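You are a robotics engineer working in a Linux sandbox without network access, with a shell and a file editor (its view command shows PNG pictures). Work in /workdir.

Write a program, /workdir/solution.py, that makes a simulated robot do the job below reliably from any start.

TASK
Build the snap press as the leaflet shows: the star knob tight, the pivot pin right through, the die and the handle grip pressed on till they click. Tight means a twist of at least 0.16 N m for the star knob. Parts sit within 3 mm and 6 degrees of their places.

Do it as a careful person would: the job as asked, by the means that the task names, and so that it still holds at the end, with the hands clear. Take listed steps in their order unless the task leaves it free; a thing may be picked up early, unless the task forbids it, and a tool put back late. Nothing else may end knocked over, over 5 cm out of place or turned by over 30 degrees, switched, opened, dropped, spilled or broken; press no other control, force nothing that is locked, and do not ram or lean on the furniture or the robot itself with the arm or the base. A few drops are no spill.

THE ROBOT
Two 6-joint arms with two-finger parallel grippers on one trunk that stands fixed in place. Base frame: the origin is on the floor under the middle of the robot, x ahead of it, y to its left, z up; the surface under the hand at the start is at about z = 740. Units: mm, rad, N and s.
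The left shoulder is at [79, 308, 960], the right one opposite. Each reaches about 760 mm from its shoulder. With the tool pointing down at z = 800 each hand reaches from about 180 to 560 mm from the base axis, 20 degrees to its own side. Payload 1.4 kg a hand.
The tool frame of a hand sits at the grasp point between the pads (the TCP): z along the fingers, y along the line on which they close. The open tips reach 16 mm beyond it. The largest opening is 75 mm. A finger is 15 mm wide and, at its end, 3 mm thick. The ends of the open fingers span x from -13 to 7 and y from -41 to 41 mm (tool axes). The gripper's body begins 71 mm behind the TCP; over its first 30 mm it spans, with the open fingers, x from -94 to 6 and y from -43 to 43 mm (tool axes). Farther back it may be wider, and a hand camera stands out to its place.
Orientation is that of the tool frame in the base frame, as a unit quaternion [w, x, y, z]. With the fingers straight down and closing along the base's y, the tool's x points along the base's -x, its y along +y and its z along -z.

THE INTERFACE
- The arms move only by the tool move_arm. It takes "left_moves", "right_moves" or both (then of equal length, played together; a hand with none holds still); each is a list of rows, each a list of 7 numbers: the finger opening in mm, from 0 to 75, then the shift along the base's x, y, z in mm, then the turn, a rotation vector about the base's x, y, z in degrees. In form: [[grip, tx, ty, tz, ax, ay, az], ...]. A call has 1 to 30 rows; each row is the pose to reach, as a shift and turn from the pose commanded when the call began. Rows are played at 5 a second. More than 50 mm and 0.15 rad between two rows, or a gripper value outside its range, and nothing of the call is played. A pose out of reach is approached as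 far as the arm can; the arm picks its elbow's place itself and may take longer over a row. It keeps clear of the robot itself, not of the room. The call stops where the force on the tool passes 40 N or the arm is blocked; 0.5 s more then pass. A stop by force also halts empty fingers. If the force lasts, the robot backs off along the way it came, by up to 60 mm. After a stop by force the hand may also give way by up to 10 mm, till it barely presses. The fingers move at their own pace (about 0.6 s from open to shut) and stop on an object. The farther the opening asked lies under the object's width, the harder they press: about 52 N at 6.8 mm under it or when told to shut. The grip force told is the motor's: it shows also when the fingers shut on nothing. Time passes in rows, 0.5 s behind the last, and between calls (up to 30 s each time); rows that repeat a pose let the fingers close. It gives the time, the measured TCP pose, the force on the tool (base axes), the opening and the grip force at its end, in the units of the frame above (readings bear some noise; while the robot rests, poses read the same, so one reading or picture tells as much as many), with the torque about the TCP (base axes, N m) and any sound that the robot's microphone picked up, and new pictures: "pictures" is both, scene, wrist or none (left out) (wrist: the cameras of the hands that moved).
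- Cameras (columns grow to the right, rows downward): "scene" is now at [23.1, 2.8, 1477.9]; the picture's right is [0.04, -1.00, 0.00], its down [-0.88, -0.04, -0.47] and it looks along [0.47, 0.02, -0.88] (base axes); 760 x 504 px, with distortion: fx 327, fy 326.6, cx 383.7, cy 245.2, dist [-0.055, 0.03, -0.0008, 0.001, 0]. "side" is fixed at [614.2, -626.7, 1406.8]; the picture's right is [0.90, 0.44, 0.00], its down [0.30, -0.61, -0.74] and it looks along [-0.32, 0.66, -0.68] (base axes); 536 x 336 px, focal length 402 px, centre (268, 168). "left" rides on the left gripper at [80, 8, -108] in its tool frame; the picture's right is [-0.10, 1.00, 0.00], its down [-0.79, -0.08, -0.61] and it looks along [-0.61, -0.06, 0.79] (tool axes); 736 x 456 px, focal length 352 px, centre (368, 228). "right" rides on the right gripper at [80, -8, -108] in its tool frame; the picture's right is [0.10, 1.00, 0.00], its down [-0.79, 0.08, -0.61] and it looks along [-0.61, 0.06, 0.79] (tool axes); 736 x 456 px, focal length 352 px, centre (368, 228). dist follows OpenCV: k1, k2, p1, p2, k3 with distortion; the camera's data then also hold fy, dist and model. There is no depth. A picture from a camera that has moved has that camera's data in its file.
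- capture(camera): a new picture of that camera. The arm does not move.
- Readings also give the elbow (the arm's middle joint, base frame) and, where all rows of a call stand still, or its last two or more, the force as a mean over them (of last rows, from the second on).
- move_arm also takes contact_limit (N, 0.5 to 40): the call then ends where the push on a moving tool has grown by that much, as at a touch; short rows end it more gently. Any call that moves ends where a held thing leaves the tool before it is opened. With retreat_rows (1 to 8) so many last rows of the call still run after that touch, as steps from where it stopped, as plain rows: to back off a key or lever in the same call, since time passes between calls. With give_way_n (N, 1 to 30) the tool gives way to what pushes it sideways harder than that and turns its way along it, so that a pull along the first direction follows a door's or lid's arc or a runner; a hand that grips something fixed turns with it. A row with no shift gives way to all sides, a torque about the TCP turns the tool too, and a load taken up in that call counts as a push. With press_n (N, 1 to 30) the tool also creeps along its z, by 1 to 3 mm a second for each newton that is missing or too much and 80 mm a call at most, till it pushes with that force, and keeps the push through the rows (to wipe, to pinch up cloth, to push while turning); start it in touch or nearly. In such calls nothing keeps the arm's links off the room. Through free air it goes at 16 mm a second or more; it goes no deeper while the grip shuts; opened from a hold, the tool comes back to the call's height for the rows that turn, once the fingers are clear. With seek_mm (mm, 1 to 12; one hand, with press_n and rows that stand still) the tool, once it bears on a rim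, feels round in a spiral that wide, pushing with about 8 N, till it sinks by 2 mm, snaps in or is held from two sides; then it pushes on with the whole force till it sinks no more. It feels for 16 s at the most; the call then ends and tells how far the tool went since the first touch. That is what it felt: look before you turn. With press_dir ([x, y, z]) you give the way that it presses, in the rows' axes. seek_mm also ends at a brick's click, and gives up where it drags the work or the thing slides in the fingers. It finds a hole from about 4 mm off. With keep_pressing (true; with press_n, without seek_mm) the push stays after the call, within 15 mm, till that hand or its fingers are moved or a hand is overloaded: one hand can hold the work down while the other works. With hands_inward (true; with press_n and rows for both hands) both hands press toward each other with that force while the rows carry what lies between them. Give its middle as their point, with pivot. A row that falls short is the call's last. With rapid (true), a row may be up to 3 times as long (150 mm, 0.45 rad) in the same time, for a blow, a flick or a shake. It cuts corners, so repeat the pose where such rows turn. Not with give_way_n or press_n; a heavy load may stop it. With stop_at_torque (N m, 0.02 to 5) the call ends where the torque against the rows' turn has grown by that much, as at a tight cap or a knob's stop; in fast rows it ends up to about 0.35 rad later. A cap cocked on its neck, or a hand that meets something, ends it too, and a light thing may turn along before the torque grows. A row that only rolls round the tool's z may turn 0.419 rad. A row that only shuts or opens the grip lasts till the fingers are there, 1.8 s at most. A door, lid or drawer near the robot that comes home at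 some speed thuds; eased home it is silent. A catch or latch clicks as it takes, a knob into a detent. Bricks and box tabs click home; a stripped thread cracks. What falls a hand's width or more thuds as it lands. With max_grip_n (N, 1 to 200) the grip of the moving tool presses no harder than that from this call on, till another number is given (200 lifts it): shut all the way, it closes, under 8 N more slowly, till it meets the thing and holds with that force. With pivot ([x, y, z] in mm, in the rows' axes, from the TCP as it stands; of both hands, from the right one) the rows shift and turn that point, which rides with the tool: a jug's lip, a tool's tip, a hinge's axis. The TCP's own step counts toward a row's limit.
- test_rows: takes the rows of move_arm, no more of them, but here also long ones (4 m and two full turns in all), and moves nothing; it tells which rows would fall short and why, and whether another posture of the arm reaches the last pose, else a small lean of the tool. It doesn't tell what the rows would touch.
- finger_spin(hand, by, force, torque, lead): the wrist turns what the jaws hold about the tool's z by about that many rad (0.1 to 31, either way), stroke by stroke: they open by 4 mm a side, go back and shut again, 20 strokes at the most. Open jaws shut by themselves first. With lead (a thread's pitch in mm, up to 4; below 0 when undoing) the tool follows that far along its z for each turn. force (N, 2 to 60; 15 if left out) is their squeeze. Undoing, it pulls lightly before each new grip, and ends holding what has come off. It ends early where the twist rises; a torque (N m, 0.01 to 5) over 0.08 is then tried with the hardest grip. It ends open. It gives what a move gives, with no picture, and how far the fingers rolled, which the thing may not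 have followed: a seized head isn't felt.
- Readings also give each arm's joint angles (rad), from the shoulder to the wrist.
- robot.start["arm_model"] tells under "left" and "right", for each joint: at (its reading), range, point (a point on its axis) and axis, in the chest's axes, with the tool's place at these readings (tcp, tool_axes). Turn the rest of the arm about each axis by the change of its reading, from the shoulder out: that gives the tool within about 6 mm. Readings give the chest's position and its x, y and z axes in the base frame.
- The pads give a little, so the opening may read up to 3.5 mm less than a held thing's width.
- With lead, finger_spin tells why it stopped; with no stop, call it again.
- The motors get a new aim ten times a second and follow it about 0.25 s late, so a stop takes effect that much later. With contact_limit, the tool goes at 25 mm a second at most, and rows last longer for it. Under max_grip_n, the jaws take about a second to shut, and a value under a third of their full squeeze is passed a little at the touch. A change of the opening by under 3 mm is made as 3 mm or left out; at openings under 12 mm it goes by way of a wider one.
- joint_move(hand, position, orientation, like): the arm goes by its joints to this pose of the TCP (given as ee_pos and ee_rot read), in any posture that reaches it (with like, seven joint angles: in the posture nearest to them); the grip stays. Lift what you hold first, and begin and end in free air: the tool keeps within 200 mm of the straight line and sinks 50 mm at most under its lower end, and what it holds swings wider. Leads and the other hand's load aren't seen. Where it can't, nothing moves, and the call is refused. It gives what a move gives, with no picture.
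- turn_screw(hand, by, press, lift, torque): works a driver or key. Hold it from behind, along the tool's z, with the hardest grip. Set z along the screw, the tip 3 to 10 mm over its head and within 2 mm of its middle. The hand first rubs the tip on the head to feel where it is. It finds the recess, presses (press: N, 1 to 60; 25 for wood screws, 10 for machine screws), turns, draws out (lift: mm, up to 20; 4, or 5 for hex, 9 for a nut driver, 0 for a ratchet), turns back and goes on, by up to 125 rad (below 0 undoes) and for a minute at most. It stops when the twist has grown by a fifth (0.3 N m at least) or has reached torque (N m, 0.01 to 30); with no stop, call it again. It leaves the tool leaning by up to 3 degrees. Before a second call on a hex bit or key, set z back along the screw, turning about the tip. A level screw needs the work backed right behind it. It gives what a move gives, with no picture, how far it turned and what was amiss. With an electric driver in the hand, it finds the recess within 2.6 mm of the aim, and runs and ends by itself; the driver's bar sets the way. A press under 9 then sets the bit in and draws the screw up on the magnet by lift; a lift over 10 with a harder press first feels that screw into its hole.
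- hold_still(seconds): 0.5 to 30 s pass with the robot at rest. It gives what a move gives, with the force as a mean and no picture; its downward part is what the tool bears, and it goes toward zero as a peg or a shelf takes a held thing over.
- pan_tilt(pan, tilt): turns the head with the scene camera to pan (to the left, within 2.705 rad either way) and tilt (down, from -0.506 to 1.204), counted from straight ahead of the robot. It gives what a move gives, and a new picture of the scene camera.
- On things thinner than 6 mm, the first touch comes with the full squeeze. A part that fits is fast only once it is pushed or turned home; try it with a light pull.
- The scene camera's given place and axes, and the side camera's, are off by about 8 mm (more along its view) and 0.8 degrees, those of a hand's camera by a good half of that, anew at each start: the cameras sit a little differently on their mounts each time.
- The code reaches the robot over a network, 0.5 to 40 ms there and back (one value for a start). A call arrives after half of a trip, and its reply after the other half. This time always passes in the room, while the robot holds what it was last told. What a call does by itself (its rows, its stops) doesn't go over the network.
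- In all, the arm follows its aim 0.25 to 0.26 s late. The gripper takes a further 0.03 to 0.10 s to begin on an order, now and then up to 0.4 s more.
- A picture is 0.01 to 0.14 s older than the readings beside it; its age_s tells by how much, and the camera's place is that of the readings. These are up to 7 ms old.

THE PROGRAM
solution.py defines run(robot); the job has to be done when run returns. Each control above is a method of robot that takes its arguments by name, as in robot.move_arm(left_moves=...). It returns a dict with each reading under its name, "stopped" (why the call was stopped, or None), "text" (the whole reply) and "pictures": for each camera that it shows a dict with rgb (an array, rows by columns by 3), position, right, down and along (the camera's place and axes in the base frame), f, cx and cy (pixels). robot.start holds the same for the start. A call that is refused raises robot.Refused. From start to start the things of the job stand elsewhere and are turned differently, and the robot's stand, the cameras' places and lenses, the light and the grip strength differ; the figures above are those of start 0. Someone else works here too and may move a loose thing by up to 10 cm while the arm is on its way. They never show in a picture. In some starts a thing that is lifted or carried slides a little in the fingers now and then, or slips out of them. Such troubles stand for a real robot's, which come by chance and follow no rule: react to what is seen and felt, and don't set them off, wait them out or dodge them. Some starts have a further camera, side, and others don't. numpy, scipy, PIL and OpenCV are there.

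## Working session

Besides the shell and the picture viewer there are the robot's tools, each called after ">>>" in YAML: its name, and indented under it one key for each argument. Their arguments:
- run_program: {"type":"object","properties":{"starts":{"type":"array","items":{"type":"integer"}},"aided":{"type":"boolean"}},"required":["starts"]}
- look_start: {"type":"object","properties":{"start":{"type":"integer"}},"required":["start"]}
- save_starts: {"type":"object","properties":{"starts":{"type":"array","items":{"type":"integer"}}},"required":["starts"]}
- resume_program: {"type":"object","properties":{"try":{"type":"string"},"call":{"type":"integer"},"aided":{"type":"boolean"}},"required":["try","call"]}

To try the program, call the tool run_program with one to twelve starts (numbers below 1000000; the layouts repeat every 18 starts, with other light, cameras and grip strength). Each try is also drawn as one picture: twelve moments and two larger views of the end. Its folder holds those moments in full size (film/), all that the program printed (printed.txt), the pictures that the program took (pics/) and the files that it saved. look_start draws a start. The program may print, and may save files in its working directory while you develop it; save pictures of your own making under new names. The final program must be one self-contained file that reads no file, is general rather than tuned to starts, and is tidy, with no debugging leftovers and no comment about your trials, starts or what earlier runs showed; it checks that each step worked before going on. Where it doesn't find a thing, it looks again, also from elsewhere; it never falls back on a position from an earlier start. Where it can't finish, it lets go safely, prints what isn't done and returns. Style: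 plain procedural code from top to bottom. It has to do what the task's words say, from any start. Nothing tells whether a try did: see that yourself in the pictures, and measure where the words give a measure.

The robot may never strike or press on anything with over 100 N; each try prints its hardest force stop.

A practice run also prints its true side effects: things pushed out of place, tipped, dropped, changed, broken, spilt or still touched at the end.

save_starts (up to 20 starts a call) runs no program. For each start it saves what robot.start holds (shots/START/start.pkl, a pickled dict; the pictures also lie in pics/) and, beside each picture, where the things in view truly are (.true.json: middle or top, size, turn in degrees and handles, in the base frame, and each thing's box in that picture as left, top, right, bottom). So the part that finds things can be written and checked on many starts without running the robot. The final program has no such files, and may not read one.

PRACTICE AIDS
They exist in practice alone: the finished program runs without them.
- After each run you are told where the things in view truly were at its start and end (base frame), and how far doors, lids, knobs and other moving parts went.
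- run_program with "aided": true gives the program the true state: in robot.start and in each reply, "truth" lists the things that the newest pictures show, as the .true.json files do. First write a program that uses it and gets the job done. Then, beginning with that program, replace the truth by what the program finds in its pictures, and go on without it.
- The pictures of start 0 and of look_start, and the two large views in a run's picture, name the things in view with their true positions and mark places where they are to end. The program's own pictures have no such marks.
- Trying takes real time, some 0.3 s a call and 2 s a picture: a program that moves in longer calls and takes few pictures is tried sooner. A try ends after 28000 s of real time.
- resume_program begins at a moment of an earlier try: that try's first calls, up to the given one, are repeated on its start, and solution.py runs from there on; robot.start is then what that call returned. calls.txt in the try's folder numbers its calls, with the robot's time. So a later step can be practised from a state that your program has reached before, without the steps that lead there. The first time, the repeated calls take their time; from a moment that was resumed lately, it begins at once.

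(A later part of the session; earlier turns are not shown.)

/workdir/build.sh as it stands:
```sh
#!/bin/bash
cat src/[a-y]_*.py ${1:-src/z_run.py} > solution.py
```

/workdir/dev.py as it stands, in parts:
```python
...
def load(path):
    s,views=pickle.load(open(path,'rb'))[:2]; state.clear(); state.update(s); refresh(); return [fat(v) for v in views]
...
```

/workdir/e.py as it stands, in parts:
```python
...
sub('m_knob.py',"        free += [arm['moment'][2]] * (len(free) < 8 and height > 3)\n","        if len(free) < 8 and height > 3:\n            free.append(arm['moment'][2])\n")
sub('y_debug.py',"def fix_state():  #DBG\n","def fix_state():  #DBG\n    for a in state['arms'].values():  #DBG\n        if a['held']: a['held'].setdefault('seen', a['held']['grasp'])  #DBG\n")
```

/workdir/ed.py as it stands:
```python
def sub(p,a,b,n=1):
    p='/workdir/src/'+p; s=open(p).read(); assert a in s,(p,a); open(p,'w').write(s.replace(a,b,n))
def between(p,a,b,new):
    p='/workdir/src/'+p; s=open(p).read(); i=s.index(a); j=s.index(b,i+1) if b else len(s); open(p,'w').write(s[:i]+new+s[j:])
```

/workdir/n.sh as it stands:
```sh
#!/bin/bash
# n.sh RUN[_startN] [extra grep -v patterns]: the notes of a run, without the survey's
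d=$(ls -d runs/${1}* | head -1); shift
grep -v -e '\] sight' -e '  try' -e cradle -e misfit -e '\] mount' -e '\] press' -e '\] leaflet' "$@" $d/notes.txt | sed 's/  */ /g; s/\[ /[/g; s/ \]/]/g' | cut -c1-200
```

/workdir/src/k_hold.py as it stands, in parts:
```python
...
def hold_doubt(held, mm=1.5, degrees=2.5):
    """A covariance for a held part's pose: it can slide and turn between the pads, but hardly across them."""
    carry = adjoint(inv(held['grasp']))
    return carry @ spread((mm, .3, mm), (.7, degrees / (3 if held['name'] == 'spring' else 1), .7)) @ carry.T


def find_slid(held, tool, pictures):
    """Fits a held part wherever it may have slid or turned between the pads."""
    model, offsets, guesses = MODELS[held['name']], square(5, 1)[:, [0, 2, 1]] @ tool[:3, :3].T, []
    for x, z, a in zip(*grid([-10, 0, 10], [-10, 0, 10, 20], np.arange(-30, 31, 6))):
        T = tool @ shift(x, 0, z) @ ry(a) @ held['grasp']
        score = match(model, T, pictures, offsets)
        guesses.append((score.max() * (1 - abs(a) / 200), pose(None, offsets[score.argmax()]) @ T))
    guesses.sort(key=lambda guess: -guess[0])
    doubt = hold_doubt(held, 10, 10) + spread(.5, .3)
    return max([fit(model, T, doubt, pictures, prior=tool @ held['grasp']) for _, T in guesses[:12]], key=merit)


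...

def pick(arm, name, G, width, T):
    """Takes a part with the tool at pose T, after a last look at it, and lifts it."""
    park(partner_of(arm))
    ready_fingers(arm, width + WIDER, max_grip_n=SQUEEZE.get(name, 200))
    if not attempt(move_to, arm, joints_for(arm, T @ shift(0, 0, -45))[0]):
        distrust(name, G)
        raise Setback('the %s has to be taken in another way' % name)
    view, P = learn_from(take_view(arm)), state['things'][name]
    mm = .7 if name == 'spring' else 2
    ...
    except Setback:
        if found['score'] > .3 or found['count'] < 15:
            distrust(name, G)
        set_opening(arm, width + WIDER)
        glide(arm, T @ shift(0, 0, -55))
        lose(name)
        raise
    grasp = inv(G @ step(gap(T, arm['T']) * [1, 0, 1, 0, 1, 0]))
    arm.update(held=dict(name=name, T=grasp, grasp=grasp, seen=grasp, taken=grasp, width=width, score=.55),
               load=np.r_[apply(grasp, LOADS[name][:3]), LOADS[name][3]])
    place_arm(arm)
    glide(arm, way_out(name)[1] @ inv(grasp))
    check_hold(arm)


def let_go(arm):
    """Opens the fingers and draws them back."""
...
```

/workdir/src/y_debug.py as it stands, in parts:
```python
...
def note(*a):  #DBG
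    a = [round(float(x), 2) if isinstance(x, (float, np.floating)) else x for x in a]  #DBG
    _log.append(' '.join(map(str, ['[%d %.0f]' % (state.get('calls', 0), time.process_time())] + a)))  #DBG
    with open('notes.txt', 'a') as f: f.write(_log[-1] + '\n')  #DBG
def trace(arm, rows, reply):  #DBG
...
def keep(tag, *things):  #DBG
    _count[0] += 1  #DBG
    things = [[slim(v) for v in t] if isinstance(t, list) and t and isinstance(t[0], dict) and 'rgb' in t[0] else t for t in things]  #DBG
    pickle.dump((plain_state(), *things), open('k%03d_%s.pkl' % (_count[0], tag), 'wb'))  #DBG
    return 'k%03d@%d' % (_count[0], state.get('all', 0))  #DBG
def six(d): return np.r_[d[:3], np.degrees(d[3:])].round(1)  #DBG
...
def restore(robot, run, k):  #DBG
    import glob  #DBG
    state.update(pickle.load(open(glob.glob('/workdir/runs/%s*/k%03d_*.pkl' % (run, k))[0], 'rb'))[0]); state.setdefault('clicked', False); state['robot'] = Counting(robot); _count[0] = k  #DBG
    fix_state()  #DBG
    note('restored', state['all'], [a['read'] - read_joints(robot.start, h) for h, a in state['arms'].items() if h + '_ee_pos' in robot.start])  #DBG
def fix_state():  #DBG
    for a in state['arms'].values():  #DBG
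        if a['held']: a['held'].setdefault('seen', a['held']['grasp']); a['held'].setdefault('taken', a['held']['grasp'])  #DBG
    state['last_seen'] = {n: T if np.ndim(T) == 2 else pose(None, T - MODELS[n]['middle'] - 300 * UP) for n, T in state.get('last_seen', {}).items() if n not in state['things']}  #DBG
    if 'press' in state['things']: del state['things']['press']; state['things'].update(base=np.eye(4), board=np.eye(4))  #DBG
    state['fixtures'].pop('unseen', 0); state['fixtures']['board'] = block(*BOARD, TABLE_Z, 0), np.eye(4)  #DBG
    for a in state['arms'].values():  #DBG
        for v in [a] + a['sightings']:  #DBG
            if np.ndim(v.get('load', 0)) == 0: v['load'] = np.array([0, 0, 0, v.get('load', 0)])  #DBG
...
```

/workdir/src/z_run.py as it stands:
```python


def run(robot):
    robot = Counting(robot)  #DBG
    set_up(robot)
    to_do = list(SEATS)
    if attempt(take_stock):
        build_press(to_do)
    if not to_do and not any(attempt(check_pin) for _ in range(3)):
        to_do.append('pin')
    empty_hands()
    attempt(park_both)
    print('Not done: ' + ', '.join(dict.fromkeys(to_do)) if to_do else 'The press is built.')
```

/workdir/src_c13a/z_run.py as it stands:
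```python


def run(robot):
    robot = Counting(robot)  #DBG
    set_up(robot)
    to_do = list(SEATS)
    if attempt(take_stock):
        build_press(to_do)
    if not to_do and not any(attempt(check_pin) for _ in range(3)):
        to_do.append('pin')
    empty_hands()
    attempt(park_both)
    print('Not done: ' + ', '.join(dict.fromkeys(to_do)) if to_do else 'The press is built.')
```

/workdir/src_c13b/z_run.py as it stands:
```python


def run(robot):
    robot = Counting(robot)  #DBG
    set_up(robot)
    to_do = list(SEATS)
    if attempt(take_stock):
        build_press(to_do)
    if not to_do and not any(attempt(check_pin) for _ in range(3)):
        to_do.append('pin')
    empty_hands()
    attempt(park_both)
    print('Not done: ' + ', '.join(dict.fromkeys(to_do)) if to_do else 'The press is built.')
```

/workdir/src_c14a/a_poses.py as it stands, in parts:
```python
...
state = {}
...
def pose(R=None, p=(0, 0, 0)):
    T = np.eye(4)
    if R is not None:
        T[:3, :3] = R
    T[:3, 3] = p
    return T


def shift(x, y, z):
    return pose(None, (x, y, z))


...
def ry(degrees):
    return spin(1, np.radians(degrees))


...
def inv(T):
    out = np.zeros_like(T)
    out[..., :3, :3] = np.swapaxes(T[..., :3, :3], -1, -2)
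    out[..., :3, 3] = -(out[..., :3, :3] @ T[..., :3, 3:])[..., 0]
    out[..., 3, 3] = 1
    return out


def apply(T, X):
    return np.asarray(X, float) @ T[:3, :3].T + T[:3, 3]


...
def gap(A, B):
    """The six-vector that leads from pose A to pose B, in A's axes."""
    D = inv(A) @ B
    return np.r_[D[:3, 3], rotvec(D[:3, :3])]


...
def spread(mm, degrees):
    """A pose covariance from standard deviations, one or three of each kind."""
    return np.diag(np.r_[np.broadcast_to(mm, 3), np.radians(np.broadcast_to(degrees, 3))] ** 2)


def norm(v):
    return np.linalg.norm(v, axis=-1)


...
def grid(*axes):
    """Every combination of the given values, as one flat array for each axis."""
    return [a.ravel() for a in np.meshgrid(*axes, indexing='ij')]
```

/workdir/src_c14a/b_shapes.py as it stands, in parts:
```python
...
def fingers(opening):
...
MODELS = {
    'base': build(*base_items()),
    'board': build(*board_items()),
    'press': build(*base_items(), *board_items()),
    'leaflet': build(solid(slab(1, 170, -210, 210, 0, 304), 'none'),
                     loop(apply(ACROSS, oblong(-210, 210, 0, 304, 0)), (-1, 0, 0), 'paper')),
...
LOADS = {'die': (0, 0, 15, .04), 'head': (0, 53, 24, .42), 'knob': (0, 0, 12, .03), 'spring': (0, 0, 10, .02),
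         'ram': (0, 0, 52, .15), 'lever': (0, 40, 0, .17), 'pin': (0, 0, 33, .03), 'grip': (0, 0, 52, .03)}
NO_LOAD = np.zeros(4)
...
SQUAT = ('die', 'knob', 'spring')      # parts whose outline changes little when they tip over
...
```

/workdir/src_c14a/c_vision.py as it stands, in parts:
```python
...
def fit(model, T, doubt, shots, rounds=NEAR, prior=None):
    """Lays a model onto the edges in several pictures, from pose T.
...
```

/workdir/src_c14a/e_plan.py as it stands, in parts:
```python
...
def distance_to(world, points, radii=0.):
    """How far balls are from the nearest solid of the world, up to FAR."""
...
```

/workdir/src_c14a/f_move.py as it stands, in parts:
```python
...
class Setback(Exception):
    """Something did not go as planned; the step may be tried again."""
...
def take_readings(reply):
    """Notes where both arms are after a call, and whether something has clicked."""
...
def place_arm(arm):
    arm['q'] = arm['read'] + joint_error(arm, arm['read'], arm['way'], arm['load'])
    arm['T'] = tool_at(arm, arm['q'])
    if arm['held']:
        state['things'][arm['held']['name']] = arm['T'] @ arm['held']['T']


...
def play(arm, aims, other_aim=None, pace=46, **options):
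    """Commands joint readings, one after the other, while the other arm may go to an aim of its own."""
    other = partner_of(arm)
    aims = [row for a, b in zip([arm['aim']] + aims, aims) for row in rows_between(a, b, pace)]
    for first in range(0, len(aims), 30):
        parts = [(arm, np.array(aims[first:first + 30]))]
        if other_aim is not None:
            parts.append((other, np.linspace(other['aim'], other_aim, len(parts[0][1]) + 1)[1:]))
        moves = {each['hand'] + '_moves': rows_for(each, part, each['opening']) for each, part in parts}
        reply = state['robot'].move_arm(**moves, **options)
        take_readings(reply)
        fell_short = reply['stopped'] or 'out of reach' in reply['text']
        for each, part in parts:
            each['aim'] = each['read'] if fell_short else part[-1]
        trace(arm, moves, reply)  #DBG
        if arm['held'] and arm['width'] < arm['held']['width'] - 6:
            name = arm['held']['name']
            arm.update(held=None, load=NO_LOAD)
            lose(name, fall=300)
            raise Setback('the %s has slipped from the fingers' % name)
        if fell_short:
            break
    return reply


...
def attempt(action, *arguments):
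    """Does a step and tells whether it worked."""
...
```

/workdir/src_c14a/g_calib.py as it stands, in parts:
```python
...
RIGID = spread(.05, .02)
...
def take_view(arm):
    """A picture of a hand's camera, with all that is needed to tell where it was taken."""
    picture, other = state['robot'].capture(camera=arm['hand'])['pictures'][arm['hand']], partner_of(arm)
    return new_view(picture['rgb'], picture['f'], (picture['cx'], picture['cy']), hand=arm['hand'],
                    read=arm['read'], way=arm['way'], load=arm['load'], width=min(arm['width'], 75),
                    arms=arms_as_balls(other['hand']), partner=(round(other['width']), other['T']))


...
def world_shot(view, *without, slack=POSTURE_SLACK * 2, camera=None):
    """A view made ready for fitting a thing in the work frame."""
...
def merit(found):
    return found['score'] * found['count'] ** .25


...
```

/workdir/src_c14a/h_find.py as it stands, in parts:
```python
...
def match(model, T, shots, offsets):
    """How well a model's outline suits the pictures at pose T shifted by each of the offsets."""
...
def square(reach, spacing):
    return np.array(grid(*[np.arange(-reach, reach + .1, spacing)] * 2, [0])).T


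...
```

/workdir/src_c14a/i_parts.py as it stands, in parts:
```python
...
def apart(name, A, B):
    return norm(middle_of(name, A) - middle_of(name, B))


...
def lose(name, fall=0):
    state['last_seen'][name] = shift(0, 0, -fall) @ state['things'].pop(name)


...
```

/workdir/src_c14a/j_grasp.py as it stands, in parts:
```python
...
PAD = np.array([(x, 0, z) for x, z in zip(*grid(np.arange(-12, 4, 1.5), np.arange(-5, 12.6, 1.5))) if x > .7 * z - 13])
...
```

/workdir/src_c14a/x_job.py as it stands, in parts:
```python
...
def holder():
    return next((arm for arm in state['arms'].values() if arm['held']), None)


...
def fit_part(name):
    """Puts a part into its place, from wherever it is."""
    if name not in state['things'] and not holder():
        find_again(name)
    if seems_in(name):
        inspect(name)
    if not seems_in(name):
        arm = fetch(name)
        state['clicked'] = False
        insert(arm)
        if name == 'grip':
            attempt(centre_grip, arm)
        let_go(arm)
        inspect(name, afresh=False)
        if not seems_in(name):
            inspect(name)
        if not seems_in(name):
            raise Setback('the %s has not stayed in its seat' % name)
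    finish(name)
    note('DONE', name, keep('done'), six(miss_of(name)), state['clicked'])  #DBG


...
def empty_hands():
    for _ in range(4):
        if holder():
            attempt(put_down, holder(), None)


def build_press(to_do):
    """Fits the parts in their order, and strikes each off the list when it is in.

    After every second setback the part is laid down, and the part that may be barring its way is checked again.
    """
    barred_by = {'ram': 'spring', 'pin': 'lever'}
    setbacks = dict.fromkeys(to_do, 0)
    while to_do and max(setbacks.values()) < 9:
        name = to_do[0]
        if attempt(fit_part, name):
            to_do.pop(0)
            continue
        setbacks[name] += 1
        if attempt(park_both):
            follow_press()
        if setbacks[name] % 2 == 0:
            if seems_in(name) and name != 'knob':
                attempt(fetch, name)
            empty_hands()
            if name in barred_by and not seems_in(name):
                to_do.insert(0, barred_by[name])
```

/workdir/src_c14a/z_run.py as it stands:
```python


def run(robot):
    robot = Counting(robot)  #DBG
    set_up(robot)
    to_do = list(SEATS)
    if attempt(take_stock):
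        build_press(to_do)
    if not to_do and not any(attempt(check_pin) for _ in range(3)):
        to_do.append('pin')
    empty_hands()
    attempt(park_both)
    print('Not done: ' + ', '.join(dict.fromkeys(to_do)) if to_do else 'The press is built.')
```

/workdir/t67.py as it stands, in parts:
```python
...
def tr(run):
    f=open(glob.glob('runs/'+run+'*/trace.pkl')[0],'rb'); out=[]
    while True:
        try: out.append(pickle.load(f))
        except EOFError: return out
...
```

```bash
cd /workdir; ./build.sh; python3 -c "import solution"; rm -rf src_c14a; cp -r src src_c14a
```

```text
(no output)
```

>>> run_program:
  starts: [133,134,139,140,143]

```text
start 133: the program ran to its end; ended at 1194 s after 813 calls; force stops 0; side effects: none; picture: runs/054_start133/film.png
truly, at the start (base frame, mm): press head middle [563.0, -268.0, 792.0], turned -53.0 degrees; return spring middle [358.0, 97.0, 759.0], turned 57.0 degrees; press ram middle [385.0, 177.0, 794.0], turned -143.0 degrees; press lever middle [430.0, -187.0, 769.0], turned 72.0 degrees; pivot pin middle [350.0, -230.0, 767.0], turned -90.0 degrees; lower die middle [278.0, 357.0, 752.0], turned -162.0 degrees; star knob middle [277.0, -205.0, 751.0], turned -124.0 degrees; handle grip middle [435.0, 270.0, 766.0], turned 178.0 degrees; coiled strap middle [361.0, 631.0, 749.0], turned 90.0 degrees; folded orange pouch middle [460.0, 615.0, 749.0], turned -96.0 degrees; snap press base middle [485.0, 52.0, 814.0], turned -90.0 degrees; snap press work board middle [435.0, 50.0, 759.0], turned -90.0 degrees; folded green pouch middle [560.0, 650.0, 749.0], turned -86.0 degrees; pink mailer right inner wall middle [410.0, 756.0, 741.0], turned to 0.0 degrees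 (shut 90.0, open 0.0)
truly, at the end (base frame, mm): press head middle [486.0, 39.0, 877.0], turned -91.0 degrees; return spring middle [486.0, 89.0, 873.0], turned -107.0 degrees; press ram middle [487.0, 89.0, 849.0], turned -144.0 degrees; press lever middle [486.0, 104.0, 906.0], turned 92.0 degrees; pivot pin middle [482.0, 51.0, 906.0], turned -87.0 degrees; lower die middle [485.0, 89.0, 779.0], turned -94.0 degrees; star knob middle [485.0, -11.0, 876.0], turned 176.0 degrees; handle grip middle [486.0, 176.0, 904.0], turned 179.0 degrees; coiled strap middle [361.0, 631.0, 749.0], turned 90.0 degrees; folded orange pouch middle [460.0, 615.0, 749.0], turned -96.0 degrees
truly, parts that move: pink mailer right inner wall turns from 90 (shut) to 0 (open) degrees: 0 at the start, 0 to 0 on the way, 0 at the end; pink mailer right wall top turns from 90 (shut) to 0 (open) degrees: 0 at the start, 0 to 0 on the way, 0 at the end; pink mailer right outer wall turns from 90 (shut) to 0 (open) degrees: -0 at the start, -0 to -0 on the way, -0 at the end
The press is built.

start 134: the program ran to its end; ended at 1297 s after 740 calls; force stops 0; side effects: press head on the floor; picture: runs/054_start134/film.png
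truly, at the start (base frame, mm): press head middle [383.0, -77.0, 792.0], turned -18.0 degrees; return spring middle [331.0, 318.0, 754.0], turned -31.0 degrees; press ram middle [608.0, 286.0, 794.0], turned 141.0 degrees; press lever middle [480.0, -137.0, 769.0], turned 80.0 degrees; pivot pin middle [400.0, -180.0, 767.0], turned -90.0 degrees; lower die middle [430.0, 429.0, 761.0], turned -153.0 degrees; star knob middle [426.0, -1.0, 760.0], turned 22.0 degrees; handle grip middle [485.0, 320.0, 766.0], turned 177.0 degrees; snap press work board middle [485.0, 100.0, 759.0], turned -90.0 degrees; snap press base middle [535.0, 102.0, 814.0], turned -90.0 degrees
truly, at the end (base frame, mm): press head middle [299.0, 344.0, 19.0], turned -38.0 degrees; return spring middle [331.0, 318.0, 754.0], turned -31.0 degrees; press ram middle [608.0, 286.0, 794.0], turned 141.0 degrees; press lever middle [480.0, -137.0, 769.0], turned 75.0 degrees; pivot pin middle [400.0, -180.0, 767.0], turned -90.0 degrees; lower die middle [535.0, 140.0, 779.0], turned -84.0 degrees; star knob middle [477.0, -7.0, 760.0], turned 28.0 degrees; handle grip middle [485.0, 320.0, 766.0], turned 177.0 degrees; coiled strap middle [411.0, 681.0, 749.0], turned 90.0 degrees; folded orange pouch middle [510.0, 665.0, 749.0], turned -96.0 degrees
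truly, parts that move: pink mailer right inner wall turns from 90 (shut) to 0 (open) degrees: 0 at the start, 0 to 0 on the way, 0 at the end; pink mailer right wall top turns from 90 (shut) to 0 (open) degrees: 0 at the start, 0 to 0 on the way, 0 at the end; pink mailer right outer wall turns from 90 (shut) to 0 (open) degrees: -0 at the start, -0 to -0 on the way, -0 at the end; pink mailer right back ear turns from 90 (shut) to 0 (open) degrees: 0 at the start, 0 to 0 on the way, 0 at the end; pink mailer right front ear turns from 90 (shut) to 0 (open) degrees: -0 at the start, -0 to -0 on the way, -0 at the end
Setback: the head has slipped from the fingers
Setback: the head was not found
Setback: the head was not found
Setback: the head was not found
Setback: the head was not found
Setback: the head was not found
Setback: the head was not found
Setback: the head was not found
Setback: the head was not found
Not done: head, knob, spring, ram, lever, pin, grip

start 139: the program ran to its end; ended at 1465 s after 1102 calls; force stops 0; side effects: none; picture: runs/054_start139/film.png
truly, at the start (base frame, mm): press head middle [640.0, 25.0, 759.0], turned -91.0 degrees; return spring middle [286.0, 184.0, 755.0], turned 117.0 degrees; press ram middle [547.0, 196.0, 794.0], turned -94.0 degrees; press lever middle [430.0, -187.0, 769.0], turned 76.0 degrees; pivot pin middle [350.0, -230.0, 767.0], turned -90.0 degrees; lower die middle [308.0, 308.0, 761.0], turned -174.0 degrees; star knob middle [337.0, -110.0, 760.0], turned 71.0 degrees; handle grip middle [435.0, 270.0, 766.0], turned 177.0 degrees; snap press work board middle [435.0, 50.0, 759.0], turned -90.0 degrees; snap press base middle [485.0, 52.0, 814.0], turned -90.0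 degrees
truly, at the end (base frame, mm): press head middle [487.0, 38.0, 877.0], turned -91.0 degrees; return spring middle [488.0, 89.0, 873.0], turned -128.0 degrees; press ram middle [487.0, 89.0, 849.0], turned -105.0 degrees; press lever middle [487.0, 103.0, 906.0], turned 91.0 degrees; pivot pin middle [482.0, 51.0, 906.0], turned -90.0 degrees; lower die middle [486.0, 89.0, 779.0], turned -103.0 degrees; star knob middle [486.0, -11.0, 876.0], turned 90.0 degrees; handle grip middle [487.0, 175.0, 904.0], turned 180.0 degrees; coiled strap middle [361.0, 631.0, 749.0], turned 90.0 degrees; folded orange pouch middle [460.0, 615.0, 749.0], turned -96.0 degrees
truly, parts that move: pink mailer right inner wall turns from 90 (shut) to 0 (open) degrees: 0 at the start, 0 to 0 on the way, 0 at the end; pink mailer right wall top turns from 90 (shut) to 0 (open) degrees: 0 at the start, 0 to 0 on the way, 0 at the end
Setback: no hand gets at the head
The press is built.

start 140: the program ran to its end; ended at 1338 s after 936 calls; force stops 0; side effects: none; picture: runs/054_start140/film.png
truly, at the start (base frame, mm): press head middle [446.0, -198.0, 792.0], turned 103.0 degrees; return spring middle [514.0, 152.0, 759.0], turned -79.0 degrees; press ram middle [337.0, 385.0, 785.0], turned -48.0 degrees; press lever middle [380.0, -237.0, 769.0], turned 74.0 degrees; pivot pin middle [300.0, -280.0, 767.0], turned -90.0 degrees; lower die middle [239.0, 241.0, 752.0], turned -34.0 degrees; star knob middle [355.0, -129.0, 760.0], turned -61.0 degrees; handle grip middle [385.0, 220.0, 766.0], turned 177.0 degrees; snap press work board middle [385.0, 0.0, 759.0], turned -90.0 degrees; snap press base middle [435.0, 2.0, 814.0],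 turned -90.0 degrees; snap press leaflet middle [712.0, -44.0, 873.0], turned -105.0 degrees
truly, at the end (base frame, mm): press head middle [436.0, -11.0, 877.0], turned -91.0 degrees; return spring middle [436.0, 40.0, 873.0], turned -86.0 degrees; press ram middle [437.0, 40.0, 849.0], turned 127.0 degrees; press lever middle [436.0, 55.0, 906.0], turned 91.0 degrees; pivot pin middle [432.0, 2.0, 906.0], turned -90.0 degrees; lower die middle [435.0, 40.0, 779.0], turned 106.0 degrees; star knob middle [435.0, -60.0, 876.0], turned -79.0 degrees; handle grip middle [435.0, 127.0, 904.0], turned 179.0 degrees; coiled strap middle [311.0, 581.0, 749.0], turned 90.0 degrees; folded orange pouch middle [410.0, 565.0, 749.0], turned -96.0 degrees; pink mailer right inner wall middle [360.0, 706.0, 741.0], turned to 0.0 degrees (shut 90.0, open 0.0); folded green pouch middle [510.0, 600.0, 749.0], turned -86.0 degrees; pink mailer right wall top middle [360.0, 740.0, 741.0], turned to 0.0 degrees (shut 90.0, open 0.0); pink mailer right front ear middle [274.0, 783.0, 741.0], turned to -0.0 degrees (shut 90.0, open 0.0); pink mailer right outer wall middle [360.0, 773.0, 741.0], turned to -0.0 degrees (shut 90.0, open 0.0)
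truly, parts that move: pink mailer right inner wall turns from 90 (shut) to 0 (open) degrees: 0 at the start, 0 to 0 on the way, 0 at the end; pink mailer right front ear turns from 90 (shut) to 0 (open) degrees: -0 at the start, -0 to -0 on the way, -0 at the end; pink mailer right wall top turns from 90 (shut) to 0 (open) degrees: 0 at the start, 0 to 0 on the way, 0 at the end; pink mailer right outer wall turns from 90 (shut) to 0 (open) degrees: -0 at the start, -0 to -0 on the way, -0 at the end
Setback: the fingers missed the grip
The press is built.

start 143: the program ran to its end; ended at 1125 s after 766 calls; force stops 0; side effects: none; picture: runs/054_start143/film.png
truly, at the start (base frame, mm): press head middle [561.0, -170.0, 792.0], turned -71.0 degrees; return spring middle [555.0, 249.0, 759.0], turned 98.0 degrees; press ram middle [270.0, 253.0, 785.0], turned -15.0 degrees; press lever middle [430.0, -137.0, 769.0], turned 71.0 degrees; pivot pin middle [350.0, -180.0, 767.0], turned -90.0 degrees; lower die middle [277.0, 386.0, 752.0], turned -20.0 degrees; star knob middle [274.0, -145.0, 751.0], turned -99.0 degrees; handle grip middle [435.0, 320.0, 766.0], turned 178.0 degrees; snap press work board middle [435.0, 100.0, 759.0], turned -90.0 degrees; snap press base middle [485.0, 103.0, 814.0], turned -90.0 degrees
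truly, at the end (base frame, mm): press head middle [485.0, 89.0, 877.0], turned -90.0 degrees; return spring middle [484.0, 140.0, 874.0], turned 108.0 degrees; press ram middle [484.0, 140.0, 849.0], turned -12.0 degrees; press lever middle [485.0, 155.0, 906.0], turned 85.0 degrees; pivot pin middle [480.0, 102.0, 907.0], turned -88.0 degrees; lower die middle [485.0, 140.0, 779.0], turned 49.0 degrees; star knob middle [485.0, 40.0, 876.0], turned 11.0 degrees; handle grip middle [486.0, 227.0, 904.0], turned 179.0 degrees; coiled strap middle [360.0, 681.0, 749.0], turned 90.0 degrees; folded orange pouch middle [460.0, 665.0, 749.0], turned -96.0 degrees
truly, parts that move: pink mailer right inner wall turns from 90 (shut) to 0 (open) degrees: 0 at the start, 0 to 0 on the way, 0 at the end; pink mailer right wall top turns from 90 (shut) to 0 (open) degrees: 0 at the start, 0 to 0 on the way, 0 at the end
Setback: no free way for the right arm
The press is built.
```

```bash
cd /workdir; ./n.sh 054_start134 -e anchor -e feed -e receiver| sed -n '/DONE die/,$p' | cut -c1-200 | head -40; ls runs/054_start134 | head -50
```

```text
[91 40] DONE die k011@140 [-0.6 0.3 0.2 1.5 1.9 -0.] True
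[91 41] plan head left direct score 0.89 start 1.0 goal 1.0 sure 0.89 w 38.0 lean 46.03 best [1. 1.] [1. 1.]
[94 42] last look head k012@144 0.55 249 [1.11 -0.56 0.07]
[103 42] at grasp [-0.7 0.2 0.5 0.2 -0.2 0.1] [-0.1 0.2 0.6] 38.0
[104 42] SETBACK the head has slipped from the fingers k013@154
[105 42] base k014@156 1.39 0.66 0.65 [0.9 0.2 -0. 0. -0. -0.2]
[112 44] again head k015@168 0.08 [-11.53 -42.01 35.52]
[121 46] again head k016@184 0 [0. 49. 43.5]
[122 46] TEXT ['heard: thud, thud'] {}
[145 49] again head k017@228 0 [0. 49. 43.5]
[145 49] SETBACK the head was not found k018@228
[145 49] base k019@229 1.4 0.66 0.66 [0.9 0.2 -0. 0. -0. -0.3]
[152 50] again head k020@241 0 [0. 49. 43.5]
[161 51] again head k021@257 0 [0. 49. 43.5]
[185 54] again head k022@301 0 [0. 49. 43.5]
[185 54] SETBACK the head was not found k023@301
[185 55] base k024@302 1.45 0.66 0.65 [0.8 0.1 -0. 0. -0. -0.3]
[192 56] again head k025@314 0 [0. 49. 43.5]
[201 57] again head k026@330 0 [0. 49. 43.5]
[225 61] again head k027@374 0 [0. 49. 43.5]
[225 61] SETBACK the head was not found k028@374
[225 62] base k029@375 1.5 0.66 0.65 [0.8 0.2 -0. 0. -0. -0.3]
[232 63] again head k030@387 0 [0. 49. 43.5]
[241 65] again head k031@403 0 [0. 49. 43.5]
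[265 69] again head k032@447 0 [0. 49. 43.5]
[265 69] SETBACK the head was not found k033@447
[265 69] base k034@448 1.49 0.66 0.65 [0.8 0.2 -0. 0. -0. -0.3]
[272 71] again head k035@460 0 [0. 49. 43.5]
[281 73] again head k036@476 0 [0. 49. 43.5]
[305 79] again head k037@520 0 [0. 49. 43.5]
[305 79] SETBACK the head was not found k038@520
[305 79] base k039@521 1.44 0.66 0.66 [0.8 0.2 -0. 0. -0. -0.3]
[312 81] again head k040@533 0 [0. 49. 43.5]
[321 85] again head k041@549 0 [0. 49. 43.5]
[345 92] again head k042@593 0 [0. 49. 43.5]
[345 92] SETBACK the head was not found k043@593
[345 92] base k044@594 1.47 0.66 0.65 [0.8 0.2 -0. 0. -0. -0.3]
[352 95] again head k045@606 0 [0. 49. 43.5]
[361 98] again head k046@622 0 [0. 49. 43.5]
[385 108] again head k047@666 0.03 [-306.84 -372.04 47.66]
calls.txt
film
film.png
k001_survey.pkl
k002_look.pkl
k003_hold.pkl
k004_measure.pkl
k005_measure.pkl
k006_measure.pkl
k007_measure.pkl
k008_measure.pkl
k009_measure.pkl
k010_measure.pkl
k011_done.pkl
k012_look.pkl
k013_setback.pkl
k014_base.pkl
k015_again.pkl
k016_again.pkl
k017_again.pkl
k018_setback.pkl
k019_base.pkl
k020_again.pkl
k021_again.pkl
k022_again.pkl
k023_setback.pkl
k024_base.pkl
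k025_again.pkl
k026_again.pkl
k027_again.pkl
k028_setback.pkl
k029_base.pkl
k030_again.pkl
k031_again.pkl
k032_again.pkl
k033_setback.pkl
k034_base.pkl
k035_again.pkl
k036_again.pkl
k037_again.pkl
k038_setback.pkl
k039_base.pkl
k040_again.pkl
k041_again.pkl
k042_again.pkl
k043_setback.pkl
k044_base.pkl
k045_again.pkl
k046_again.pkl
k047_again.pkl
```

View /workdir/runs/054_start134/film.png

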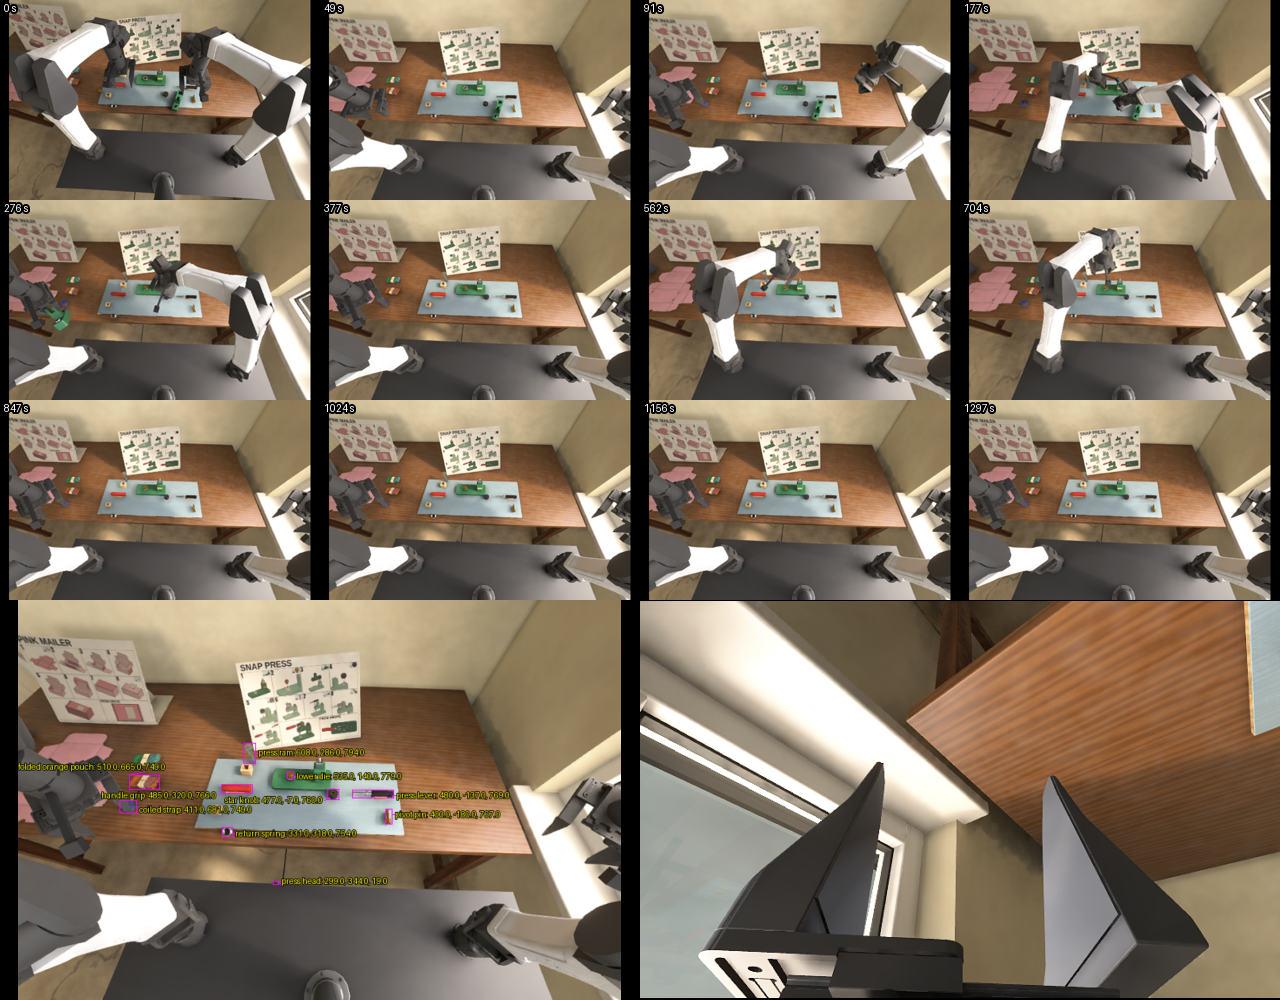

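```bash
cd /workdir; cat t67.py; python3 - <<'E'
import pickle,numpy as np
np.set_printoptions(precision=2,suppress=True,linewidth=200)
f=open('runs/054_start134/trace.pkl','rb')
while True:
    try: r=pickle.load(f)
    except EOFError: break
    if 98<=r[0]<=124: print(r[0],r[1],np.array(r[4]),np.array(r[5]),r[6],r[7],r[8])
E
sed -n 148,190p runs/054_start134/calls.txt | cut -c1-150; ls runs/054_start134/film runs/054_start134/pics | head -60
```

```text
import pickle,sys,numpy as np,glob
np.set_printoptions(precision=1,suppress=True,linewidth=220,sign=' ')
def tr(run):
    f=open(glob.glob('runs/'+run+'*/trace.pkl')[0],'rb'); out=[]
    while True:
        try: out.append(pickle.load(f))
        except EOFError: return out
if __name__=='__main__':
    T=tr(sys.argv[1]); a,b=int(sys.argv[2]),int(sys.argv[3]); last={}
    for c,h,aim,read,F,M,w,g,t in T:
        p=last.get(h,(aim,read)); last[h]=(aim,read)
        if a<=c<=b: print(c,h[0],'%.0f'%t,'daim',(aim-p[0])*1000,'dread',(read-p[1])*1000,'lag',(aim-read)*1000,'F',np.array(F),'q',read.round(2).tolist() if c%10==0 else '')
98 left [-1.6  2.8  0.4] [-0.04 -0.06 -0.02] 54.1 0.1 234.7
99 left [-1.5  0.5  1.2] [-0.03  0.01  0.01] 54.1 0.0 235.4
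100 left [ 0.7 -0.7  0.4] [ 0.04 -0.01  0.02] 54.1 0.0 236.2
101 left [ 2.4 -2.9 -1.4] [0.04 0.05 0.06] 54.1 0.0 236.9
102 left [ 0.5 -0.8  0.1] [ 0.02 -0.02  0.  ] 54.1 0.1 237.6
103 left [-0.1  0.2  0.6] [0.04 0.19 0.  ] 38.0 56.0 238.8
104 left [ 0.5  0.1 -4.1] [-0.01 -0.1   0.01] 29.7 54.7 240.9
105 left [-0.1  0.9 -4. ] [ 0.09 -0.09  0.  ] 29.7 54.4 246.4
106 right [ 0.8  0.5 -0.2] [ 0.01 -0.01  0.  ] 74.9 0.1 249.2
107 right [1.3 1.3 1.6] [-0.05  0.06 -0.03] 74.9 0.0 254.6
108 right [0.7 0.4 0.4] [-0.01  0.04  0.06] 74.9 0.1 256.6
109 right [-0.5  0.9  0.3] [-0.01  0.02 -0.02] 74.9 0.1 258.7
110 right [1.2 0.4 0.4] [-0.02  0.05  0.06] 74.9 0.1 260.9
111 right [-1.   0.5 -0.2] [ 0.01  0.01 -0.04] 74.9 0.1 263.9
112 right [-0.6  1.   0.1] [0.03 0.01 0.09] 74.9 0.0 268.9
113 right [ 0.8 -0.5  1.2] [ 0.01 -0.02  0.07] 74.9 0.1 271.2
114 right [-0.6 -1.5 -0.4] [-0.02  0.01  0.04] 74.9 0.0 276.2
115 right [1.  0.9 0.3] [0.03 0.05 0.01] 74.9 0.1 278.5
116 right [1.2 0.5 0.6] [-0.07  0.    0.01] 74.9 0.0 280.5
117 right [-0.8  0.4  0.1] [-0.01  0.03 -0.08] 74.9 0.1 283.1
118 right [-2.7  0.1 -0.5] [-0.05  0.01 -0.05] 74.9 0.2 285.6
119 right [-1.7 -1.7  0. ] [0.03 0.   0.02] 74.9 0.1 288.0
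120 right [ 0.3 -1.  -0.1] [-0.01  0.04 -0.02] 74.9 0.0 291.5
121 right [-0.3  0.3 -0.7] [-0.01  0.    0.  ] 74.9 0.0 295.3
122 left [ 0.1  1.  -1.1] [ 0.04 -0.01  0.01] 74.9 0.1 297.9
123 left [0.  0.8 0. ] [ 0.    0.03 -0.03] 74.9 0.0 302.1
124 left [ 4.1 -1.   0.7] [0.02 0.04 0.07] 74.9 0.1 304.5
148 234.7 s move_arm
149 235.4 s move_arm
150 236.2 s move_arm
151 236.9 s move_arm
152 237.6 s move_arm
153 238.8 s move_arm
154 240.9 s move_arm
155 246.4 s move_arm
156 247.4 s pan_tilt
157 249.2 s move_arm
158 254.6 s move_arm
159 254.6 s capture
160 256.6 s move_arm
161 256.6 s capture
162 258.7 s move_arm
163 258.7 s capture
164 260.9 s move_arm
165 260.9 s capture
166 263.9 s move_arm
167 263.9 s capture
168 268.9 s move_arm
169 271.2 s move_arm
170 276.2 s move_arm
171 276.3 s capture
172 278.5 s move_arm
173 278.5 s capture
174 280.5 s move_arm
175 280.5 s capture
176 283.1 s move_arm
177 283.2 s capture
178 285.6 s move_arm
179 285.6 s capture
180 288.0 s move_arm
181 288.0 s capture
182 291.5 s move_arm
183 291.5 s capture
184 295.3 s move_arm
185 297.9 s move_arm
186 302.1 s move_arm
187 302.1 s capture
188 304.5 s move_arm
189 304.5 s capture
190 306.7 s move_arm
runs/054_start134/film:
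00_0s.png
01_49s.png
02_91s.png
03_177s.png
04_276s.png
05_377s.png
06_562s.png
07_704s.png
08_847s.png
09_1024s.png
10_1156s.png
11_1297s.png

runs/054_start134/pics:
000_left.json
000_left.png
000_right.json
000_right.png
000_scene.json
000_scene.png
000_side.json
000_side.png
004_scene.json
004_scene.png
008_left.json
008_left.png
011_left.json
011_left.png
013_left.json
013_left.png
016_left.json
016_left.png
018_left.json
018_left.png
021_left.json
021_left.png
023_left.json
023_left.png
025_left.json
025_left.png
028_left.json
028_left.png
030_left.json
030_left.png
033_left.json
033_left.png
035_left.json
035_left.png
038_left.json
038_left.png
043_right.json
043_right.png
045_right.json
045_right.png
048_right.json
048_right.png
050_right.json
050_right.png
053_right.json
```

```bash
cd /workdir; python3 - <<'E'
from t67 import *
import re
for d in sorted(glob.glob('runs/0[45]*')):
    try: n=open(d+'/notes.txt').read()
    except: continue
    for m in re.finditer(r'\[(\d+) \d+\] SETBACK the (\w+) has slipped',n):
        T=tr(d[5:]); c=int(m[1]); h=[r[1] for r in T if r[0]==c][0]
        print(d,m[2],[(r[0],r[6],r[7]) for r in T if r[1]==h and c-1<=r[0]<c+3])
E
cat body.py; grep -n "held'\]\['width\|held\['width" src/*.py
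```

```text
runs/045_start103 head [(167, 27.8, 56.2), (168, 0.0, 37.8), (169, 0.0, 38.4), (170, 74.9, 0.0)]
runs/045_start103 spring [(541, 27.1, 16.6), (542, 12.7, 0.1), (543, 0.0, 41.3), (544, 74.4, 0.1)]
runs/046_start114 grip [(568, 22.7, 0.1), (569, 0.0, 39.1), (570, 0.0, 39.6), (571, 75.0, 0.0)]
runs/046_start124 ram [(406, 27.4, 53.4), (407, 0.0, 40.9), (408, 0.0, 40.8), (409, 74.9, 0.0)]
runs/046_start136 die [(43, 20.2, 59.1), (44, 0.0, 45.2), (45, 0.0, 45.3), (46, 74.9, 0.1)]
runs/047_start109 head [(151, 37.7, 58.5), (152, 0.0, 44.4), (153, 0.0, 44.3)]
runs/047_start109 lever [(493, 11.7, 0.1), (494, 0.0, 39.2), (495, 0.0, 39.9), (496, 0.0, 39.4)]
runs/047_start110 lever [(493, 11.7, 54.7), (494, 0.0, 41.4), (495, 0.0, 41.6)]
runs/053_start127 knob [(233, 0.0, 42.1), (234, 0.0, 41.7), (235, 75.1, 0.0)]
runs/053_start154 ram [(461, 27.7, 59.9), (462, 0.0, 45.7), (463, 0.0, 45.2), (464, 74.9, 0.1)]
runs/054_start134 head [(103, 38.0, 56.0), (104, 29.7, 54.7), (105, 29.7, 54.4)]
def run(robot):
    restore(robot,'050_start123',57)
    r=state['robot']; arm=state['arms']['left']
    rep=play(arm,[arm['aim']]*2)
    print('lag',(arm['aim']-arm['read'])*1000, rep['left_ee_pos'], rep['t'])
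    print(r.test_rows(left_moves=[[20,0,0,0,0,0,0]]))
    try:
        rep2=r.joint_move(hand='left',position=list(rep['left_ee_pos']),orientation=list(rep['left_ee_rot']),like=list(rep['left_joint angles']))
        print(rep2['text'])
    except robot.Refused as e:
        print('refused',e); return
    old=arm['read']; take_readings(rep2); print('moved',(arm['read']-old)*1000)
    arm['aim']=old
    for d in ([.1,.1,.1,-.1,.1,.1],[-.1,-.1,-.1,.1,-.1,-.1],[-.4,.3,-.1,-.3,.1,.5],[.4,-.3,.1,.3,-.1,-.5]):
        rep=play(arm,[arm['aim']+d]*3)
        print('lag',(arm['aim']-arm['read'])*1000, rep['t'], arm['width'])
src/f_move.py:75:        if arm['held'] and arm['width'] < arm['held']['width'] - 6:
src/k_hold.py:88:    width, arm['held'] = arm['held']['width'], None
src/k_hold.py:96:    score, tools = ease(arm, held['name'], way, inv(held['T'])[None], np.array([held['width']]))
```

```bash
cd /workdir; python3 - <<'E'
exec(open('ed.py').read())
sub('f_move.py','''            name = arm['held']['name']
            arm.update(held=None, load=NO_LOAD)
            lose(name, fall=300)
            raise Setback('the %s has slipped from the fingers' % name)
''','''            follow_slip(arm)
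''')
between('k_hold.py','def find_slid','def pick','''def find_slid(held, tool, pictures, far=False):
    """Fits a held part wherever it may have slid or turned between the pads; if far, wherever they would touch it."""
    model, offsets, guesses, k = MODELS[held['name']], square(5, 1)[:, [0, 2, 1]] @ tool[:3, :3].T, [], 3 if far else 1
    pads = np.array([PAD + [0, side * held['width'] / 2, 0] for side in (-1, 1)])
    for x, z, a in zip(*grid(np.arange(-k, k + 1) * 10, np.arange(-k, 2 * k + 1) * 10, np.arange(-30 * k, 30 * k + 1, 6))):
        grasp = shift(x, 0, z) @ ry(a) @ held['grasp']
        if not far or np.abs(distance_to([(model, grasp)], pads).min(1)).max() < 2.5:
            score = match(model, tool @ grasp, pictures, offsets)
            guesses.append((score.max() * (1 - abs(a) / 200 / k), pose(None, offsets[score.argmax()]) @ tool @ grasp))
    starts = [T for _, T in sorted(guesses, key=lambda guess: -guess[0])[:12]] or [tool @ held['grasp']]
    doubt = hold_doubt(held, 10, 10) + spread(.5, .3)
    return max([fit(model, T, doubt, pictures, prior=T if far else tool @ held['grasp']) for T in starts], key=merit)


def set_grasp(arm, grasp):
    """Notes a new pose of the held part in the tool's frame."""
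    held = arm['held']
    held['T'] = held['grasp'] = held['seen'] = grasp
    arm['load'] = np.r_[apply(grasp, LOADS[held['name']][:3]), LOADS[held['name']][3]]
    place_arm(arm)


def follow_slip(arm):
    """The fingers have closed farther: the part has left them, or it now hangs in them by a narrower place."""
    held, name = arm['held'], arm['held']['name']
    take_readings(state['robot'].hold_still(seconds=1.5))
    if arm['width'] < 3:
        arm.update(held=None, load=NO_LOAD)
        lose(name, fall=300)
        raise Setback('the %s has slipped from the fingers' % name)
    held.update(width=arm['width'], unsure=True)
    view = take_view(arm)
    found = find_slid(held, arm['T'], [world_shot(view, name, slack=RIGID)], far=True)
    note('far slide', keep('far', [view]), found['score'], found['count'], six(gap(arm['T'], found['T'] @ inv(held['grasp']))))  #DBG
    set_grasp(arm, inv(arm['T']) @ found['T'])
    raise Setback('the %s has slid far in the fingers' % name)


def check_hold(arm):
    """Looks at the held part and notes if it has slid in the fingers. Gives the view."""
    held, view = arm['held'], take_view(arm)
    name, expected = held['name'], arm['T'] @ held['grasp']
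    pictures = [world_shot(view, name, slack=RIGID)]
    found = max([fit(MODELS[name], T, hold_doubt(held), pictures, prior=expected) for T in (expected, state['things'][name])], key=merit)
    if found['score'] < (.8 if found['count'] > 60 else .5) * held['score']:
        slid = find_slid(held, arm['T'], pictures)
        if name not in SQUAT and max(found['score'], slid['score']) < .3:
            slid = find_slid(held, arm['T'], pictures, far=True)
        note('slid?', found['score'], slid['score'], six(gap(arm['T'], slid['T'] @ inv(held['grasp']))))  #DBG
        if merit(slid) > merit(found) and slid['score'] > found['score'] + .15 + min(apart(name, slid['T'], expected) / 150, .2):
            found = slid
            set_grasp(arm, inv(arm['T']) @ slid['T'])
    before, held['seen'] = held['seen'], inv(arm['T']) @ found['T']
    if norm(gap(inv(before), inv(held['seen']))[:3]) > 3.5 and found['score'] > .4:
        set_grasp(arm, held['seen'])
    held['score'] = max(found['score'], .45)
    note('hold', name, keep('hold', [view]), 'w', arm['width'], 'score', found['score'], found['count'], six(gap(arm['T'], found['T'] @ inv(held['grasp']))), 'F', arm['force'])  #DBG
    return view


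''')
sub('k_hold.py','''    arm.update(held=dict(name=name, T=grasp, grasp=grasp, seen=grasp, taken=grasp, width=width, score=.55),
               load=np.r_[apply(grasp, LOADS[name][:3]), LOADS[name][3]])
    place_arm(arm)
''','''    arm['held'] = dict(name=name, taken=grasp, width=width, score=.55, unsure=False)
    set_grasp(arm, grasp)
''')
sub('x_job.py','''        setbacks[name] += 1
''','''        setbacks[name] += 1
        if holder() and holder()['held']['unsure']:
            empty_hands()
''')
sub('x_job.py','''            attempt(centre_grip, arm)
        let_go(arm)
''','''            attempt(centre_grip, arm)
        if arm['held']:
            let_go(arm)
''')
sub('y_debug.py',"a['held'].setdefault('taken', a['held']['grasp'])","a['held'].setdefault('taken', a['held']['grasp']); a['held'].setdefault('unsure', False)")
E
cat > body.py <<'E'
def run(robot):
    restore(robot,'054_start134',13)
    arm=state['arms']['left']
    T=shift(0,0,300)@state['last_seen'].pop('head')
    state['things']['head']=T
    arm['held']=dict(name='head',taken=inv(arm['T'])@T,width=38.,score=.55,unsure=False)
    set_grasp(arm,arm['held']['taken'])
    attempt(follow_slip,arm)
    empty_hands()
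    attempt(park_both)
    attempt(fit_part,'head')
E
./build.sh body.py
```

```text
(no output)
```

>>> resume_program:
  try: "054_start134"
  call: 154

```text
start 134: the program ran to its end; ended at 336 s after 91 calls; force stops 0; side effects: none; picture: runs/055_start134/film.png
truly, at the start (base frame, mm): press head middle [383.0, -77.0, 792.0], turned -18.0 degrees; return spring middle [331.0, 318.0, 754.0], turned -31.0 degrees; press ram middle [608.0, 286.0, 794.0], turned 141.0 degrees; press lever middle [480.0, -137.0, 769.0], turned 80.0 degrees; pivot pin middle [400.0, -180.0, 767.0], turned -90.0 degrees; lower die middle [430.0, 429.0, 761.0], turned -153.0 degrees; star knob middle [426.0, -1.0, 760.0], turned 22.0 degrees; handle grip middle [485.0, 320.0, 766.0], turned 177.0 degrees; snap press work board middle [485.0, 100.0, 759.0], turned -90.0 degrees; snap press base middle [535.0, 102.0, 814.0], turned -90.0 degrees
truly, at the end (base frame, mm): press head middle [535.0, 90.0, 877.0], turned -90.0 degrees; return spring middle [331.0, 318.0, 754.0], turned -31.0 degrees; press ram middle [608.0, 286.0, 794.0], turned 141.0 degrees; press lever middle [480.0, -137.0, 769.0], turned 73.0 degrees; pivot pin middle [400.0, -180.0, 767.0], turned -90.0 degrees; lower die middle [535.0, 140.0, 779.0], turned -84.0 degrees; star knob middle [472.0, -15.0, 760.0], turned 22.0 degrees; handle grip middle [485.0, 320.0, 766.0], turned 177.0 degrees; snap press base middle [535.0, 102.0, 814.0], turned -90.0 degrees; snap press work board middle [485.0, 100.0, 759.0], turned -90.0 degrees; snap press leaflet middle [810.0, 113.0, 873.0], turned -78.0 degrees
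Setback: the head has slid far in the fingers
```

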